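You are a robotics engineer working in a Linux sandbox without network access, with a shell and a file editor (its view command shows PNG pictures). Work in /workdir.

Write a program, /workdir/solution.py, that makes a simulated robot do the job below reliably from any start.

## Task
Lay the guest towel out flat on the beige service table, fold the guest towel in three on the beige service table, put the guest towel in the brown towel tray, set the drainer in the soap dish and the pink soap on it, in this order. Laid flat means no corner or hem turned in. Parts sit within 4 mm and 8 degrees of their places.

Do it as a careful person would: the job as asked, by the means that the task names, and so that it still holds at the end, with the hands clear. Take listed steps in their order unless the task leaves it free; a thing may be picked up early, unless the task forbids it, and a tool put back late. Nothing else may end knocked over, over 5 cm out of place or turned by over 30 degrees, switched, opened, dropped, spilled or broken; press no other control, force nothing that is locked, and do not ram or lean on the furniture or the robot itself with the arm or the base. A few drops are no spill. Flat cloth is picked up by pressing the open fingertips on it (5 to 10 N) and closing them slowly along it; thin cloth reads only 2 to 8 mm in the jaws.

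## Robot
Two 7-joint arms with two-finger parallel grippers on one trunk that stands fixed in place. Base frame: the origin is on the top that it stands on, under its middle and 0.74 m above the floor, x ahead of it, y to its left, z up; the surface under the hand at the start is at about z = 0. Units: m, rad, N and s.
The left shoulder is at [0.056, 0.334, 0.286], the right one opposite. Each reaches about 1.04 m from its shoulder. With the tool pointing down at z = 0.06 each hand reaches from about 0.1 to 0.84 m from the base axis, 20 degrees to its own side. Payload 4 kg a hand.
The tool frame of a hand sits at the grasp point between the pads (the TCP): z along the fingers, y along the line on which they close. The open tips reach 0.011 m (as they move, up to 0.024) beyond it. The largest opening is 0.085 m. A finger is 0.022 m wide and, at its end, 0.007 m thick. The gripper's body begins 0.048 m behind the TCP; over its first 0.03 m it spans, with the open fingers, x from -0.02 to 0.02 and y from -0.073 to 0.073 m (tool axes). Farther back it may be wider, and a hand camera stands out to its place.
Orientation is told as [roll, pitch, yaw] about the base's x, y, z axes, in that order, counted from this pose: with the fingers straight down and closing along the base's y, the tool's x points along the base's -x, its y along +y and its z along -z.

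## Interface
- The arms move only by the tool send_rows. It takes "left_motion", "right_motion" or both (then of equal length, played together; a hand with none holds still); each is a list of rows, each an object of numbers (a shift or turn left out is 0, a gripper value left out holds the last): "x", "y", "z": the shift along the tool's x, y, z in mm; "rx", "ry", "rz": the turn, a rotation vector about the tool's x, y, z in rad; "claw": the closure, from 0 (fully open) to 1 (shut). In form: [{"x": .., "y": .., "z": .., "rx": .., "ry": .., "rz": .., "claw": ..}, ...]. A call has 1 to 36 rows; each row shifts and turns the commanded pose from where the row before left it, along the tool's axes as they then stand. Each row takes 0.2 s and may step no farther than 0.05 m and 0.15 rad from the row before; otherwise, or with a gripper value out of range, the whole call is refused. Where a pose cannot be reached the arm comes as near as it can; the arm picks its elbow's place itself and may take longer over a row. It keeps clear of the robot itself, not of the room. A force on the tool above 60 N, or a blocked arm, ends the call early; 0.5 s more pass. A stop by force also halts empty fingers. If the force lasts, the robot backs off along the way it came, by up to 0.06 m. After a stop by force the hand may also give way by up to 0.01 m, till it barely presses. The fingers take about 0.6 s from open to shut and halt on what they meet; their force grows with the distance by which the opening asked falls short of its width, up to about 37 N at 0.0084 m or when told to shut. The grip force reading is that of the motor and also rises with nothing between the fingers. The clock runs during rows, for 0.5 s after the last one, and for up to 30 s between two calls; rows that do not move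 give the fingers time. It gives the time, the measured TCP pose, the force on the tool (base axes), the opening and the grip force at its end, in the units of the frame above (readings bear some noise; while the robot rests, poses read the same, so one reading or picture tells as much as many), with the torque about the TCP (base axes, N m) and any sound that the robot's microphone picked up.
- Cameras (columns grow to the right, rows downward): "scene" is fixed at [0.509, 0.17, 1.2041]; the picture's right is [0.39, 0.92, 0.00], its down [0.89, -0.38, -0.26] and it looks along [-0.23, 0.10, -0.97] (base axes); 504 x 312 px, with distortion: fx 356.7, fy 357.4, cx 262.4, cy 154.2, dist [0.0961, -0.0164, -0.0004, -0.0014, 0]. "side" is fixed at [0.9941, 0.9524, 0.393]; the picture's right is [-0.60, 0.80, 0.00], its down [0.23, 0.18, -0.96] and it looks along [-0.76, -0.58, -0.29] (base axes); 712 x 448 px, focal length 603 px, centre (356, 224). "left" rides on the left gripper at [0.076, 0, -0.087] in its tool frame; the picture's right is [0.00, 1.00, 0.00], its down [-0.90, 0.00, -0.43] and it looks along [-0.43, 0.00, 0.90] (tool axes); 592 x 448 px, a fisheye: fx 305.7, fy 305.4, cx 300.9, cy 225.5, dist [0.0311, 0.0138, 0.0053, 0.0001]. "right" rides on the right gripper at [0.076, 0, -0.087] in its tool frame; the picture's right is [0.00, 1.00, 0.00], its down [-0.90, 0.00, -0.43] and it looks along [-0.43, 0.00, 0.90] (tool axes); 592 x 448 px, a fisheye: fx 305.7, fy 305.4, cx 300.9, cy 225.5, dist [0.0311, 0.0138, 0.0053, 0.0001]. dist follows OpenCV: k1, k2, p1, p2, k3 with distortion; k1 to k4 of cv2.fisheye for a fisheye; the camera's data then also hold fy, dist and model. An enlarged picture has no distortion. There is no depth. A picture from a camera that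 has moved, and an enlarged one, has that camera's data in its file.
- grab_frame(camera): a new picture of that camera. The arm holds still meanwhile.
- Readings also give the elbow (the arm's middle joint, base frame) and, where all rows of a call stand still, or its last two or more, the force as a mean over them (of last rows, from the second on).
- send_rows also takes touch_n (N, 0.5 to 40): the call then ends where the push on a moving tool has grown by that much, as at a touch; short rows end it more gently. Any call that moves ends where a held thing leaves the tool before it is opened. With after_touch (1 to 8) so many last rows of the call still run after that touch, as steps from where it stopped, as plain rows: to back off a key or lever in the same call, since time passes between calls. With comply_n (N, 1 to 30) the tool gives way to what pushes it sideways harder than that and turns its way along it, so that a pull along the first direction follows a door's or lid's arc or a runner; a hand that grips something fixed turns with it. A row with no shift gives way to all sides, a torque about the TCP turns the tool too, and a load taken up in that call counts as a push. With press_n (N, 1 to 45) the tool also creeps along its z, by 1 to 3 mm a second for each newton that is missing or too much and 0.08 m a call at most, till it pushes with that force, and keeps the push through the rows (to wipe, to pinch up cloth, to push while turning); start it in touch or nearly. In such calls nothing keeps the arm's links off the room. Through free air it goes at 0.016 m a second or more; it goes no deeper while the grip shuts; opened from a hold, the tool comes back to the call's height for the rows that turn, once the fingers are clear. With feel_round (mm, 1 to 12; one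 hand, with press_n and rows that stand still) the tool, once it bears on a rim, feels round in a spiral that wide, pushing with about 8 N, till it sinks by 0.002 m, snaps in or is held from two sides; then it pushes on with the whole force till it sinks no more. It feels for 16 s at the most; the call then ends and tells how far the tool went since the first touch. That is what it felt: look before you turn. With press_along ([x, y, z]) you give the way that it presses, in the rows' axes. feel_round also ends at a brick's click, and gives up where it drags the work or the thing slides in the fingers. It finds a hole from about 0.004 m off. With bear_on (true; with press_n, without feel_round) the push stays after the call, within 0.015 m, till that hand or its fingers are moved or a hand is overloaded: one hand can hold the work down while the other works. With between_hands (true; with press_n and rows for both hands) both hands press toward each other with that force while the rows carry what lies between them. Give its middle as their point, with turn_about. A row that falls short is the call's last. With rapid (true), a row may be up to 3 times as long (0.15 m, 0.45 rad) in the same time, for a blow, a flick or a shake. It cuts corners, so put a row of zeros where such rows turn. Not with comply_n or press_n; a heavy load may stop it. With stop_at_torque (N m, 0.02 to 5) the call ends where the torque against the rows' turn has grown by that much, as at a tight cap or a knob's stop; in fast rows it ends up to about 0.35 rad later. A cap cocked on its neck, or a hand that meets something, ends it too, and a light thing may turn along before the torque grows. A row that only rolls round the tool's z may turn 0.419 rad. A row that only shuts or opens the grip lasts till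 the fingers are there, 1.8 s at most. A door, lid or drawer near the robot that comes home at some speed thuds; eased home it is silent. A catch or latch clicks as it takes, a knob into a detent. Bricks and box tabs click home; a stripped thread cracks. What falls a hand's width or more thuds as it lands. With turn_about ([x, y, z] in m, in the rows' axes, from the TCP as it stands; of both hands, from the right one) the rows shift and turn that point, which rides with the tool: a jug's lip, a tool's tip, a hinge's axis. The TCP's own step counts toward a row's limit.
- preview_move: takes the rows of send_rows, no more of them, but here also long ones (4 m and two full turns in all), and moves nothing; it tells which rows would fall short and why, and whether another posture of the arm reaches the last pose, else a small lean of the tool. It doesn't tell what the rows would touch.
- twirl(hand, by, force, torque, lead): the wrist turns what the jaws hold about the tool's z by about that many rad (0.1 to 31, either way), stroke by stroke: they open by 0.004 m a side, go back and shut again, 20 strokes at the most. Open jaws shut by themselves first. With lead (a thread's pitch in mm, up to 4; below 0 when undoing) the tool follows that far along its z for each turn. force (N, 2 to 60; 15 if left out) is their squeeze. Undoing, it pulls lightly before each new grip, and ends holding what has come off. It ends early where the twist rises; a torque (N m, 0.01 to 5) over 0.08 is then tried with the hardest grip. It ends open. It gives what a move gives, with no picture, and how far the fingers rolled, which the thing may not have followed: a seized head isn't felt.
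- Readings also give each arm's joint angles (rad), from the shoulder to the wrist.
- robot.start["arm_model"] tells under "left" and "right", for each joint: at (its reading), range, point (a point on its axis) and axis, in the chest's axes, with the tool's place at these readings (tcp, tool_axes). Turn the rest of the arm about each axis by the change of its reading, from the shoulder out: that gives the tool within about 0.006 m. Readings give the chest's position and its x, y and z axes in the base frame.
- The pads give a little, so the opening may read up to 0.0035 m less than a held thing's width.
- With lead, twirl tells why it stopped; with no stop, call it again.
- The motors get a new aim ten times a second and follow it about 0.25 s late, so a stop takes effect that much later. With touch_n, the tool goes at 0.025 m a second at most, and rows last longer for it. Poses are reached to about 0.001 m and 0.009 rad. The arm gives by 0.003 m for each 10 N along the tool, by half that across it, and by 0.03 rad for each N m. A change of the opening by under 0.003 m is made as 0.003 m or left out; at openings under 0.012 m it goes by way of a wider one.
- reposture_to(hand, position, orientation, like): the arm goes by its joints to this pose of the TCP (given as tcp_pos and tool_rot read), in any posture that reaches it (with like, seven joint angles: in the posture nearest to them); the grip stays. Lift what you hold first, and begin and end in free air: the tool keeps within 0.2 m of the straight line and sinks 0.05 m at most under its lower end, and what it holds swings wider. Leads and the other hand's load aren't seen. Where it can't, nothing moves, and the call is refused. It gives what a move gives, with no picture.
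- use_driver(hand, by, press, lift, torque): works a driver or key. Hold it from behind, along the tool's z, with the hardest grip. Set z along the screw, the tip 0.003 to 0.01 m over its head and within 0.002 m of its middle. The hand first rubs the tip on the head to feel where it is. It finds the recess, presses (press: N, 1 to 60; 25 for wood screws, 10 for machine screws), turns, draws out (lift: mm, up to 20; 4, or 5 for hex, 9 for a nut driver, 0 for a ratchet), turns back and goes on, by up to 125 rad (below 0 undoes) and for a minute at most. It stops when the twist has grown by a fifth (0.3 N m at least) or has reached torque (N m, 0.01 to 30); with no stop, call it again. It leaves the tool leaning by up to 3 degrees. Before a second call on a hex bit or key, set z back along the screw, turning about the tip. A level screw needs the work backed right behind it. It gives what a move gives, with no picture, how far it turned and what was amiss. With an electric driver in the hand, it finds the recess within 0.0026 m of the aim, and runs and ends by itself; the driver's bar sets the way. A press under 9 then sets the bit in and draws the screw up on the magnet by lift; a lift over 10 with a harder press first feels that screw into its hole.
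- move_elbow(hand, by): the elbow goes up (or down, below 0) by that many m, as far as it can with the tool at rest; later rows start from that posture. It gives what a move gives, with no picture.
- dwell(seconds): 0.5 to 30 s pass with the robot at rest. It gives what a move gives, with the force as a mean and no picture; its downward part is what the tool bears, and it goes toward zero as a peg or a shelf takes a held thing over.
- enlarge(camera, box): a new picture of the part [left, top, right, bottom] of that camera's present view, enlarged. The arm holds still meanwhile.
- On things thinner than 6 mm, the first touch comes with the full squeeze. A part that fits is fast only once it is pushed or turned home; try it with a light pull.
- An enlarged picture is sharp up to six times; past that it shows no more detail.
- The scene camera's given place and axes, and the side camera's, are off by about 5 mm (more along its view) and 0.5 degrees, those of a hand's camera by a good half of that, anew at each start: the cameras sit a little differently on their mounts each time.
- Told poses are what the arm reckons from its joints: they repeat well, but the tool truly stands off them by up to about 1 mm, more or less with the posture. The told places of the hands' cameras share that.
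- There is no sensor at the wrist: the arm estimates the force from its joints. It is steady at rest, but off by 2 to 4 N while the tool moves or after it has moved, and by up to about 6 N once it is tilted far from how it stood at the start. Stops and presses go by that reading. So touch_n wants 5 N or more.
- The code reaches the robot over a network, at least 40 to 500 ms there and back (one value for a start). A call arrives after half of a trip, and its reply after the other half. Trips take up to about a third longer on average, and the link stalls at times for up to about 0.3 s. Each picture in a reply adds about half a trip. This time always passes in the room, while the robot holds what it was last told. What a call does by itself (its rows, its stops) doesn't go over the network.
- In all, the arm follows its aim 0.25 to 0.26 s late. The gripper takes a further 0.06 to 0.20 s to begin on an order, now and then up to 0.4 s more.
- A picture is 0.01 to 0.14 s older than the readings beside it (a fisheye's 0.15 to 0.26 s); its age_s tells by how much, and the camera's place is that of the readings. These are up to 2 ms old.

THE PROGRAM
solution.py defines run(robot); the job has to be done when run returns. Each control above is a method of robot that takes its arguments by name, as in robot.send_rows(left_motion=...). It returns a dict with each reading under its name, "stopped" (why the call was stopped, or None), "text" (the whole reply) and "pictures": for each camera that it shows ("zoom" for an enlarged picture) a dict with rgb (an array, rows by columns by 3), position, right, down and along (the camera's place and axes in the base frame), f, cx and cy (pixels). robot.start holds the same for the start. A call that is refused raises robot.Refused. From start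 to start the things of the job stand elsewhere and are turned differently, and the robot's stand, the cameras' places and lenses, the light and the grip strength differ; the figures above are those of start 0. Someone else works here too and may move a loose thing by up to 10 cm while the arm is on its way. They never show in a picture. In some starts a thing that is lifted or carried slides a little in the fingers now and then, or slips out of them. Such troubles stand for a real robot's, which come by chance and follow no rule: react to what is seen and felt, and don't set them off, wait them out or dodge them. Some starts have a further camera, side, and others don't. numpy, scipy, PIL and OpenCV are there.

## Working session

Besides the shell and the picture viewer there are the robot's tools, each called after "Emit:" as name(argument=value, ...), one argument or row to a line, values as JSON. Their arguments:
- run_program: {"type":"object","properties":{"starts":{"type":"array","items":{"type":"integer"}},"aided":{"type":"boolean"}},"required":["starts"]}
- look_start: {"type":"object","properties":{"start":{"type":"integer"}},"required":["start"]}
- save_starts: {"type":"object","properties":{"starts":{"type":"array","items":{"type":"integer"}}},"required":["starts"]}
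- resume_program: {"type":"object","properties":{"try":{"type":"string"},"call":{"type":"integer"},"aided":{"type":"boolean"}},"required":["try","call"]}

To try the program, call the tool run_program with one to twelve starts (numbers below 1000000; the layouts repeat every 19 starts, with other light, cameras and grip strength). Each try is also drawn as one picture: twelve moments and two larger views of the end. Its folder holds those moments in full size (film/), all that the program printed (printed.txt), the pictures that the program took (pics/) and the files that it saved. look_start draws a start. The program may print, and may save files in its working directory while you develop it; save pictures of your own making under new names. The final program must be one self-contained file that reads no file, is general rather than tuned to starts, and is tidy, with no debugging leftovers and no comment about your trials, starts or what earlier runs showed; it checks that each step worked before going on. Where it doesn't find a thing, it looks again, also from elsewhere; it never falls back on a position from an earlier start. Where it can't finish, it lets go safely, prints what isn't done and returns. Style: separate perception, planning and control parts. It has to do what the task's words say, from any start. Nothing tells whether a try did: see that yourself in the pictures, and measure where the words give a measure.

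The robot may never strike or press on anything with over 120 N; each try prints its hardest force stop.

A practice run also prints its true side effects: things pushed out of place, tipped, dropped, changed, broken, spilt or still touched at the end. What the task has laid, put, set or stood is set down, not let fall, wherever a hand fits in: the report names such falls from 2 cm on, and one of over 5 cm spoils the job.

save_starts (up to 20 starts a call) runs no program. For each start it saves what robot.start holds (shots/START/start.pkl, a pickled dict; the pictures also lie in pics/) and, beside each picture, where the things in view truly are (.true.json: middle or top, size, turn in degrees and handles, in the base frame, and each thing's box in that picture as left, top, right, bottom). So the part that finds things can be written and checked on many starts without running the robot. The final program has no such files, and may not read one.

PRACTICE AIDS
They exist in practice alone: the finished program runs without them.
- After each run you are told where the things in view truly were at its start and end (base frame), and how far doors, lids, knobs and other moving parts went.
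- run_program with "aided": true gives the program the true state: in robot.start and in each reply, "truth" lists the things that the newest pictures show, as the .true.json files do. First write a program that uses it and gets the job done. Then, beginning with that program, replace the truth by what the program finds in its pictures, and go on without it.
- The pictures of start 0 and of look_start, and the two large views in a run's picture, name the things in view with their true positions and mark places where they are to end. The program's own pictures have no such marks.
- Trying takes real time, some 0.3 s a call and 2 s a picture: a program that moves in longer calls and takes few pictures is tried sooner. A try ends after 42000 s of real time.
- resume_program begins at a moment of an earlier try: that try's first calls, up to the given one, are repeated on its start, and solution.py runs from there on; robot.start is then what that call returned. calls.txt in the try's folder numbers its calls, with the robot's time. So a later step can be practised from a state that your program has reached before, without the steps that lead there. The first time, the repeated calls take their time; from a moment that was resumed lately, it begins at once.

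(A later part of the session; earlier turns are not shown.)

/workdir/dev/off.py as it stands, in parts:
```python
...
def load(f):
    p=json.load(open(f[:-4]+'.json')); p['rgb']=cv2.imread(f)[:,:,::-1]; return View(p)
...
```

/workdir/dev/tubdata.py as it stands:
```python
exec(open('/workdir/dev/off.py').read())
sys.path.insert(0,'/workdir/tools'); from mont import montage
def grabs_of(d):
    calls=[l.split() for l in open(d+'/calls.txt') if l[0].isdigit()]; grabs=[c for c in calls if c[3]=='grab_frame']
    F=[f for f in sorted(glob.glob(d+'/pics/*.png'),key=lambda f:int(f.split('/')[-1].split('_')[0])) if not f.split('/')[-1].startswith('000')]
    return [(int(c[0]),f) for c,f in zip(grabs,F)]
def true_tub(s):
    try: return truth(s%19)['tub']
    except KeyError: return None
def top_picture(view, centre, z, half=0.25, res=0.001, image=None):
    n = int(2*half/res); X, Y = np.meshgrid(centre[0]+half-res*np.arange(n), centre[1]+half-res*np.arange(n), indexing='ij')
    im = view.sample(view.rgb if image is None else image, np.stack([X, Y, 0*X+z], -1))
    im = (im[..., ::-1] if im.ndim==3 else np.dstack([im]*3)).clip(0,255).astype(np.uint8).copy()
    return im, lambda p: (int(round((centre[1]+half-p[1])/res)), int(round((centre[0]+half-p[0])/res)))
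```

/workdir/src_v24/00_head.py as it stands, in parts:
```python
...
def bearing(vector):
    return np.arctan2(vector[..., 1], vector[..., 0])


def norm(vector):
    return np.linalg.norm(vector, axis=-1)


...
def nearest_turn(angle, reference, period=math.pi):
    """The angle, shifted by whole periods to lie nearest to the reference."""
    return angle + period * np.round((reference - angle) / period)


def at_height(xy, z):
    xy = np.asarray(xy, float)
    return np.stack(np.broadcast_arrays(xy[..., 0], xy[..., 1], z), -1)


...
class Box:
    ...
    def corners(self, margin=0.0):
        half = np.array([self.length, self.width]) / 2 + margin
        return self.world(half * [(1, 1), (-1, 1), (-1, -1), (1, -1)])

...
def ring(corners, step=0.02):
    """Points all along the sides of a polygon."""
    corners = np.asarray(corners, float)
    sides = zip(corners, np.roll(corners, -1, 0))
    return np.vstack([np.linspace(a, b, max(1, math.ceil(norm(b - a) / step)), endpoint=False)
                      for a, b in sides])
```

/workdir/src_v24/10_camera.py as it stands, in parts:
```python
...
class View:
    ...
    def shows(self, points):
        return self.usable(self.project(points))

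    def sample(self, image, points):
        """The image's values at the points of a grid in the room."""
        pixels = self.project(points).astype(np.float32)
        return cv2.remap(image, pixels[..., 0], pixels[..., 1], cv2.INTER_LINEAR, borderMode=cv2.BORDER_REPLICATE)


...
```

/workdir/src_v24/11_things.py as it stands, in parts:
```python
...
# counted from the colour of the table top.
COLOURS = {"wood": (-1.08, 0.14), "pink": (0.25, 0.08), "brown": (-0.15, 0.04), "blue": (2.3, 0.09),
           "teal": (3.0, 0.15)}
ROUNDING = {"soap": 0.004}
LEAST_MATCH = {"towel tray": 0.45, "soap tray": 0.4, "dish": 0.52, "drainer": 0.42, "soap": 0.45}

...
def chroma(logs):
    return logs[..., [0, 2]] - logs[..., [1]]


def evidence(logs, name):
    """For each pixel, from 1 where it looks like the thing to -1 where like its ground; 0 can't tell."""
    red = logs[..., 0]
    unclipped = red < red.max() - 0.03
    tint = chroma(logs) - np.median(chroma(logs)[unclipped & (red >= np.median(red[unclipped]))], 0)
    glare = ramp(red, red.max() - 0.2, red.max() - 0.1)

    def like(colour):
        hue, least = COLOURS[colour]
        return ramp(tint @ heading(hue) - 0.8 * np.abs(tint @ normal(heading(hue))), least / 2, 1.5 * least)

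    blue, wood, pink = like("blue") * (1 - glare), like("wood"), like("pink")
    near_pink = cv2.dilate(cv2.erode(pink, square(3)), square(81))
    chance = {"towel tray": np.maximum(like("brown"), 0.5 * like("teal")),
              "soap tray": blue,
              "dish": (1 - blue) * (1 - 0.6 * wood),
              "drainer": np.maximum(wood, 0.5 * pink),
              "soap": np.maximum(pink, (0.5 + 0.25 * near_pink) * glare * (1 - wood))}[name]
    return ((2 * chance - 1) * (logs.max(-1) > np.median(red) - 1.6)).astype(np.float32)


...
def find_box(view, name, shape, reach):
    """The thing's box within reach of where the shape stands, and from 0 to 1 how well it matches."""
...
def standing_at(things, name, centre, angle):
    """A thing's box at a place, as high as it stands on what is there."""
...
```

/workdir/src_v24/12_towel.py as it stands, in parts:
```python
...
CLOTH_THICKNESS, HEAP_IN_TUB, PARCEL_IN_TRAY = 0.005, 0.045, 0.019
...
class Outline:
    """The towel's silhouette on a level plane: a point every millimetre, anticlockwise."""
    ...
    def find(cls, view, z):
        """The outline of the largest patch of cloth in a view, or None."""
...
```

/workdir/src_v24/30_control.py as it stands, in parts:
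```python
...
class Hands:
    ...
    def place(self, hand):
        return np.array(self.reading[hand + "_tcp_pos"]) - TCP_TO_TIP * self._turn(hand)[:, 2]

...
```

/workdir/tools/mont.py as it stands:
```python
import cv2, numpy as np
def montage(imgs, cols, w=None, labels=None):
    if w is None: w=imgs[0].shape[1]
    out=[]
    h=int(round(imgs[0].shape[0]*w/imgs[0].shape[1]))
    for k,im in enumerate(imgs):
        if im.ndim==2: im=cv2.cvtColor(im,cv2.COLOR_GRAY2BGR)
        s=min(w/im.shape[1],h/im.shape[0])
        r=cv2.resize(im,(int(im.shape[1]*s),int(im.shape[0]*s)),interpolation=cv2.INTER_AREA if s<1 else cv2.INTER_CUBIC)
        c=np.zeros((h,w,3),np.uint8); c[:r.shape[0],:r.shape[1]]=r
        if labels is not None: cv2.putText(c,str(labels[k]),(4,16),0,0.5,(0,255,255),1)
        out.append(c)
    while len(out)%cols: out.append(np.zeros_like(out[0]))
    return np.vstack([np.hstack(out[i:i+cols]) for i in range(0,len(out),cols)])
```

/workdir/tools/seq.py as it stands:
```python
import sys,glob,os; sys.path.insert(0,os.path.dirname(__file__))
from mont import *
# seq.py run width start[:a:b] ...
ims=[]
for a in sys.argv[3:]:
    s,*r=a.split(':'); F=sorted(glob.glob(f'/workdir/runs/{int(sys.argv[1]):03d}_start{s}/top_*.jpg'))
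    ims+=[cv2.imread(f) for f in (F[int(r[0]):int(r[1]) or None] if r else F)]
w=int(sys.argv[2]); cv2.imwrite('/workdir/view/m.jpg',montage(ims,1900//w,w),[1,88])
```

View /workdir/view/m.jpg

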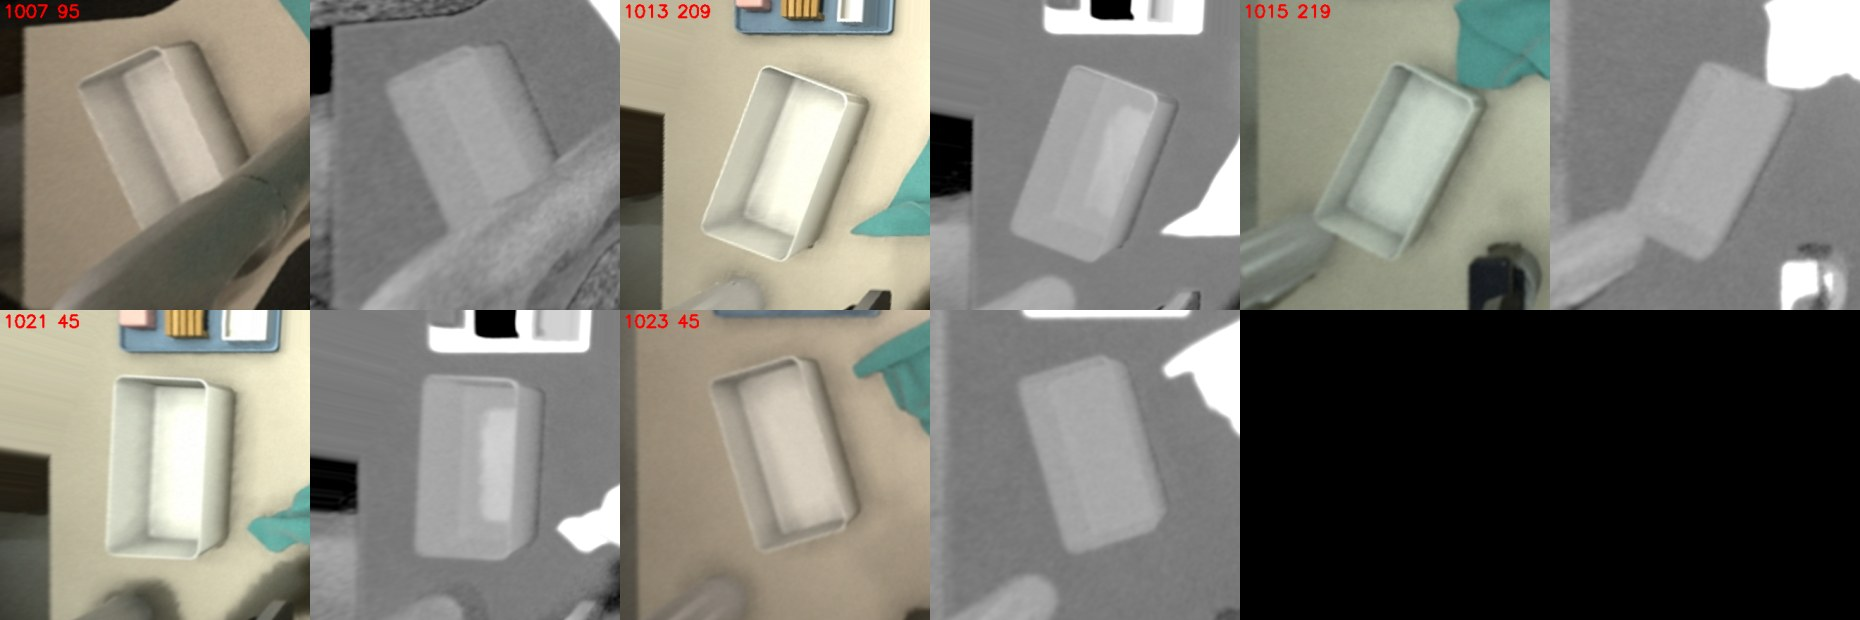

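```bash
cd /workdir; cat > dev/t_tub3.py <<'EOF'
exec(open('/workdir/dev/tubdata.py').read())
R=[]
for d in sorted(glob.glob('runs/01[68]_*')+glob.glob('runs/02[0234]_*')):
    s=int(d.split('start')[-1]); t=true_tub(s); n=0
    for c,f in grabs_of(d):
        if c>24 and 'scene' not in f:
            p=json.load(open(f[:-4]+'.json'))
            if p['position'][2]<0.25: continue
            v=load(f)
            if v.shows(at_height(ring(t.corners(0.01)),0.065)).mean()>0.95:
                logs=np.log(cv2.GaussianBlur(v.rgb,(0,0),0.8)+6); red=logs[...,0]
                unclipped = red < red.max() - 0.03
                tint = chroma(logs) - np.median(chroma(logs)[unclipped & (red >= np.median(red[unclipped]))], 0)
                P=at_height(ring(t.corners(-0.015),0.005),0.065)[None]; Q=at_height(ring(t.corners(0.035),0.005),0.0)[None]
                a=np.median(v.sample(tint.astype(np.float32),P)[0],0); b=np.median(v.sample(tint.astype(np.float32),Q)[0],0)
                R.append((s,c,bearing(a),norm(a),bearing(a-b),norm(a-b),norm(b))); n+=1
                if n==2: break
R=np.array(R); print(len(R)); print(np.percentile(R[:,2:],(0,5,25,50,75,95,100),axis=0))
EOF
python3 dev/t_tub3.py
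```

```text
36
[[-1.027  0.013 -1.803  0.001  0.001]
 [ 1.094  0.018  1.121  0.004  0.001]
 [ 2.139  0.049  1.836  0.051  0.005]
 [ 2.157  0.061  2.139  0.061  0.011]
 [ 2.182  0.067  2.15   0.066  0.025]
 [ 2.238  0.07   2.171  0.067  0.041]
 [ 2.251  0.07   2.179  0.069  0.063]]
```

```bash
cd /workdir; python3 - <<'EOF'
import re
p='src/11_things.py'; s=open(p).read()
s=s.replace('''COLOURS = {"wood": (-1.08, 0.14), "pink": (0.25, 0.08), "brown": (-0.15, 0.04), "blue": (2.3, 0.09),
           "teal": (3.0, 0.15)}''','''COLOURS = {"wood": (-1.08, 0.14), "pink": (0.25, 0.08), "brown": (-0.15, 0.04), "blue": (2.3, 0.09),
           "teal": (3.0, 0.15), "white": (2.15, 0.03)}''')
s=s.replace('''LEAST_MATCH = {"towel tray": 0.45,''','''LEAST_MATCH = {"tub": 0.6, "towel tray": 0.45,''')
s=s.replace('''    chance = {"towel tray": np''','''    chance = {"tub": np.where(norm(tint) < 0.2, like("white"), 0.5),
              "towel tray": np''')
open(p,'w').write(s)
EOF
cat > dev/t_tub4.py <<'EOF'
exec(open('/workdir/dev/tubdata.py').read())
R=[]; ims=[]
for d in sorted(glob.glob('runs/01[68]_*')+glob.glob('runs/02[0234]_*')):
    s=int(d.split('start')[-1]); t=true_tub(s)
    for c,f in grabs_of(d):
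        if c<16 and 'scene' not in f:
            v=load(f)
            if v.shows(at_height(ring(t.corners(0.01)),0.065)).mean()>0.95 and v.place[2]>0.25 and norm(v.place[:2]-t.centre)<0.2:
                t0=time.time(); b,m=find_box(v,'tub',replace(t,centre=t.centre+[0.02,-0.03]),0.12)
                o=Outline.find(v,HEAP_IN_TUB); h=standing_at({},'tub',o.box.centre,o.box.angle)
                def worst(b):
                    b=standing_at({},'tub',b.centre,nearest_turn(b.angle,t.angle)); return norm(b.corners()-t.corners()).max()*1e3
                R.append((s,c,m,worst(b),worst(h),b.length/0.26,time.time()-t0))
                if m<0.62 or worst(b)>7:
                    im,px=top_picture(v,t.centre,0.065,0.22)
                    for x,col in ((t,(0,255,0)),(b,(0,0,255))): cv2.polylines(im,[np.array([px(p) for p in x.corners()])],True,col,1)
                    cv2.putText(im,f'{s} {c} {m:.2f} {worst(b):.0f}',(4,24),0,0.8,(0,0,255),2); ims.append(im)
                break
R=np.array(R); print(len(R)); print(np.percentile(R[:,2:],(0,5,25,50,75,95,100),axis=0))
if ims: cv2.imwrite('view/m.jpg',montage(ims[:18],6,310),[1,88])
print(len(ims))
EOF
python3 dev/t_tub4.py
```

```text
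72
[[  0.093   1.556   1.466   0.884   0.165]
 [  0.243   2.735   2.665   0.929   0.171]
 [  0.366   4.034   5.285   0.964   0.184]
 [  0.444   6.269   6.574   0.978   0.198]
 [  0.499   8.582   9.389   0.994   0.22 ]
 [  0.699  19.828  10.888   1.018   0.238]
 [  0.727 325.098  15.803   1.038   0.274]]
65
```

View /workdir/view/m.jpg

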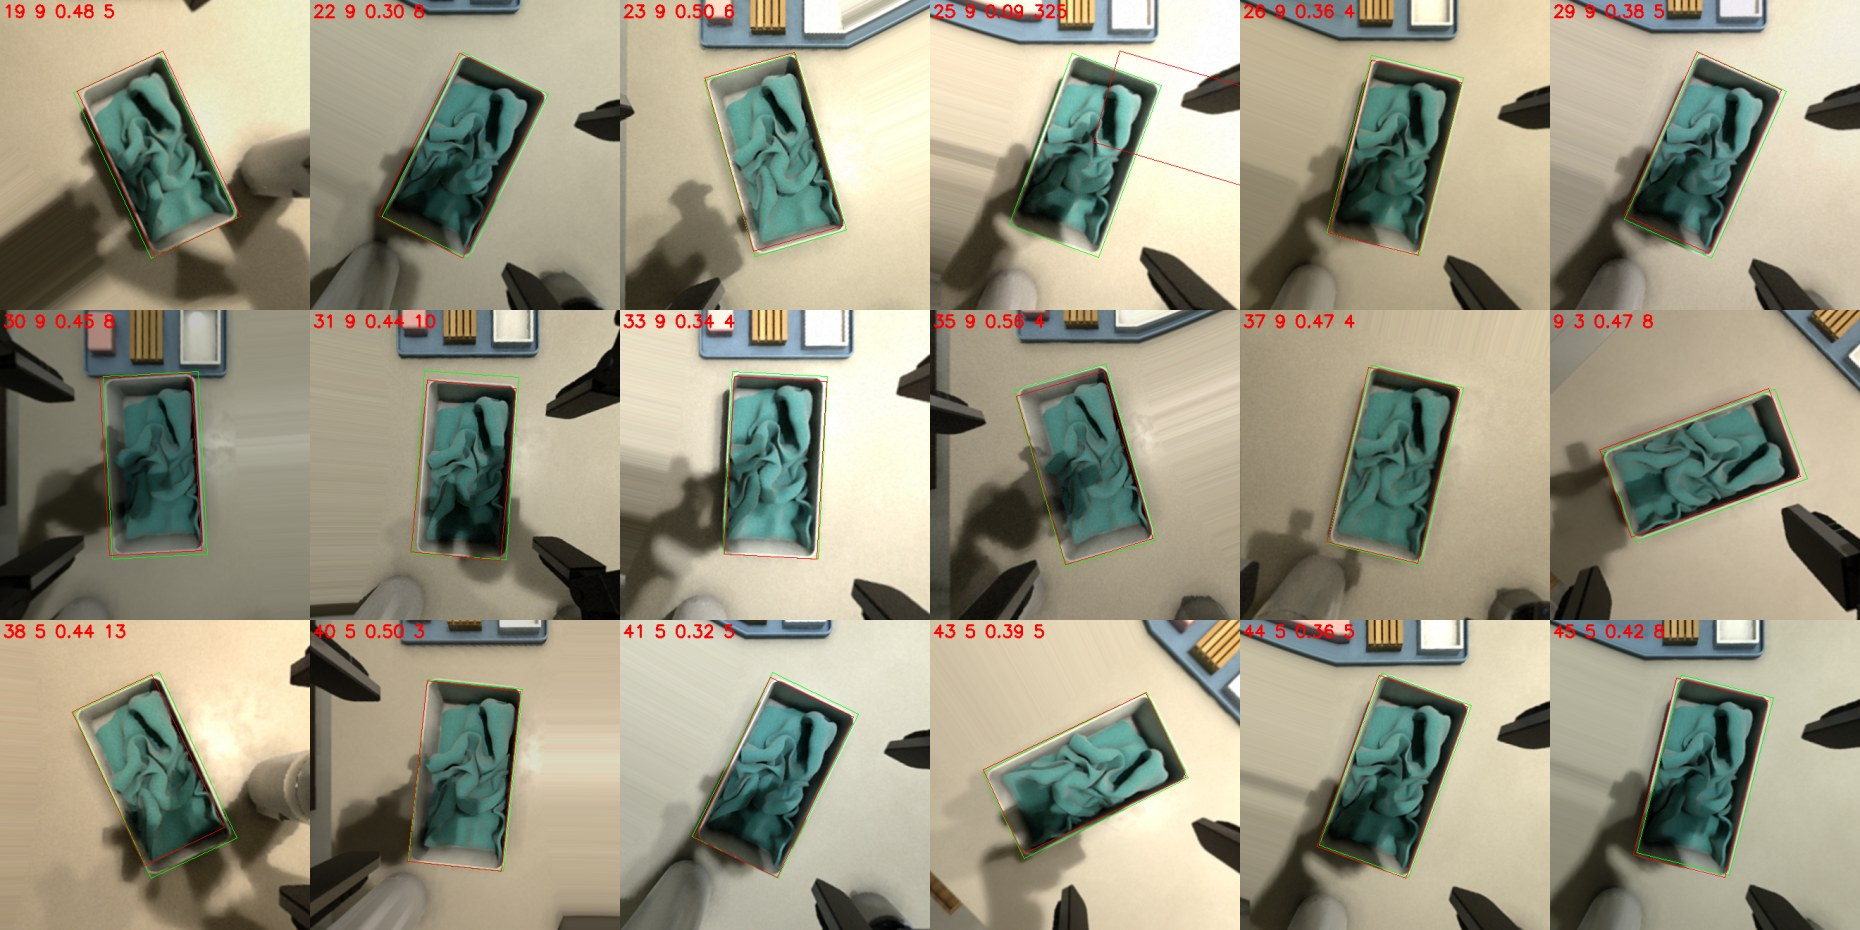

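```bash
cd /workdir; mkdir -p /tmp/hold; mv runs/024_start1020 /tmp/hold/; python3 tools/plain.py 24; mv /tmp/hold/024_start1020 runs/
```

```text
1019 47 47 0:0.29 1:0.29 2:0.32 3:0.43 4:0.92 5:F0.98 6:0.72 7:0.37 8:0.38
1021 47 47 0:0.28 1:0.30 2:0.32 3:0.49 4:0.59 5:F0.98 6:0.70 7:0.38 8:0.38
1022 44 44 0:0.29 1:0.29 2:0.38 3:0.56 4:F1.03 5:0.71 6:0.39 7:0.40
1023 56 56 0:0.27 1:0.27 2:0.35 3:0.52 4:0.77 5:0.91 6:F1.00 7:0.71 8:0.37 9:0.38
1024 53 53 0:0.27 1:0.28 2:0.40 3:0.69 4:0.67 5:0.84 6:0.99 7:F1.00 8:0.69 9:0.38 10:0.38
1025 44 44 0:0.26 1:0.29 2:0.33 3:0.40 4:F0.98 5:0.70 6:0.36 7:0.40
1026 73 73 0:0.26 1:0.26 2:0.28 3:0.27 4:0.36 5:0.46 6:0.44 7:0.26 8:0.28 9:0.44 10:0.48 11:0.46 12:0.58 13:F0.97 14:0.71 15:0.39 16:0.40
1027 50 50 0:0.27 1:0.27 2:0.32 3:0.50 4:0.55 5:0.94 6:F1.00 7:0.70 8:0.37 9:0.37
1028 73 73 0:0.28 1:0.28 2:0.32 3:0.31 4:0.57 5:0.50 6:0.53 7:0.57 8:0.55 9:0.53 10:0.51 11:0.88 12:0.97 13:F1.00 14:0.72 15:0.37 16:0.39
1029 47 47 0:0.32 1:0.32 2:0.31 3:0.49 4:0.98 5:F0.98 6:0.71 7:0.38 8:0.36 9:0.01 10:0.01
1030 50 50 0:0.27 1:0.27 2:0.25 3:0.34 4:0.63 5:F0.96 6:F0.97 7:0.70 8:0.36 9:0.37
```

```bash
cd /workdir; python3 tools/seq.py 24 470 1019:5:9 1021:5:9 1022:4:8 1023:6:10; cp view/m.jpg view/m1.jpg; python3 tools/seq.py 24 470 1024:7:11 1025:4:8 1026:13:17 1027:6:10;  cp view/m.jpg view/m2.jpg; python3 tools/seq.py 24 470 1028:13:17 1029:5:9 1030:6:10;  cp view/m.jpg view/m3.jpg
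```

```text
(no output)
```

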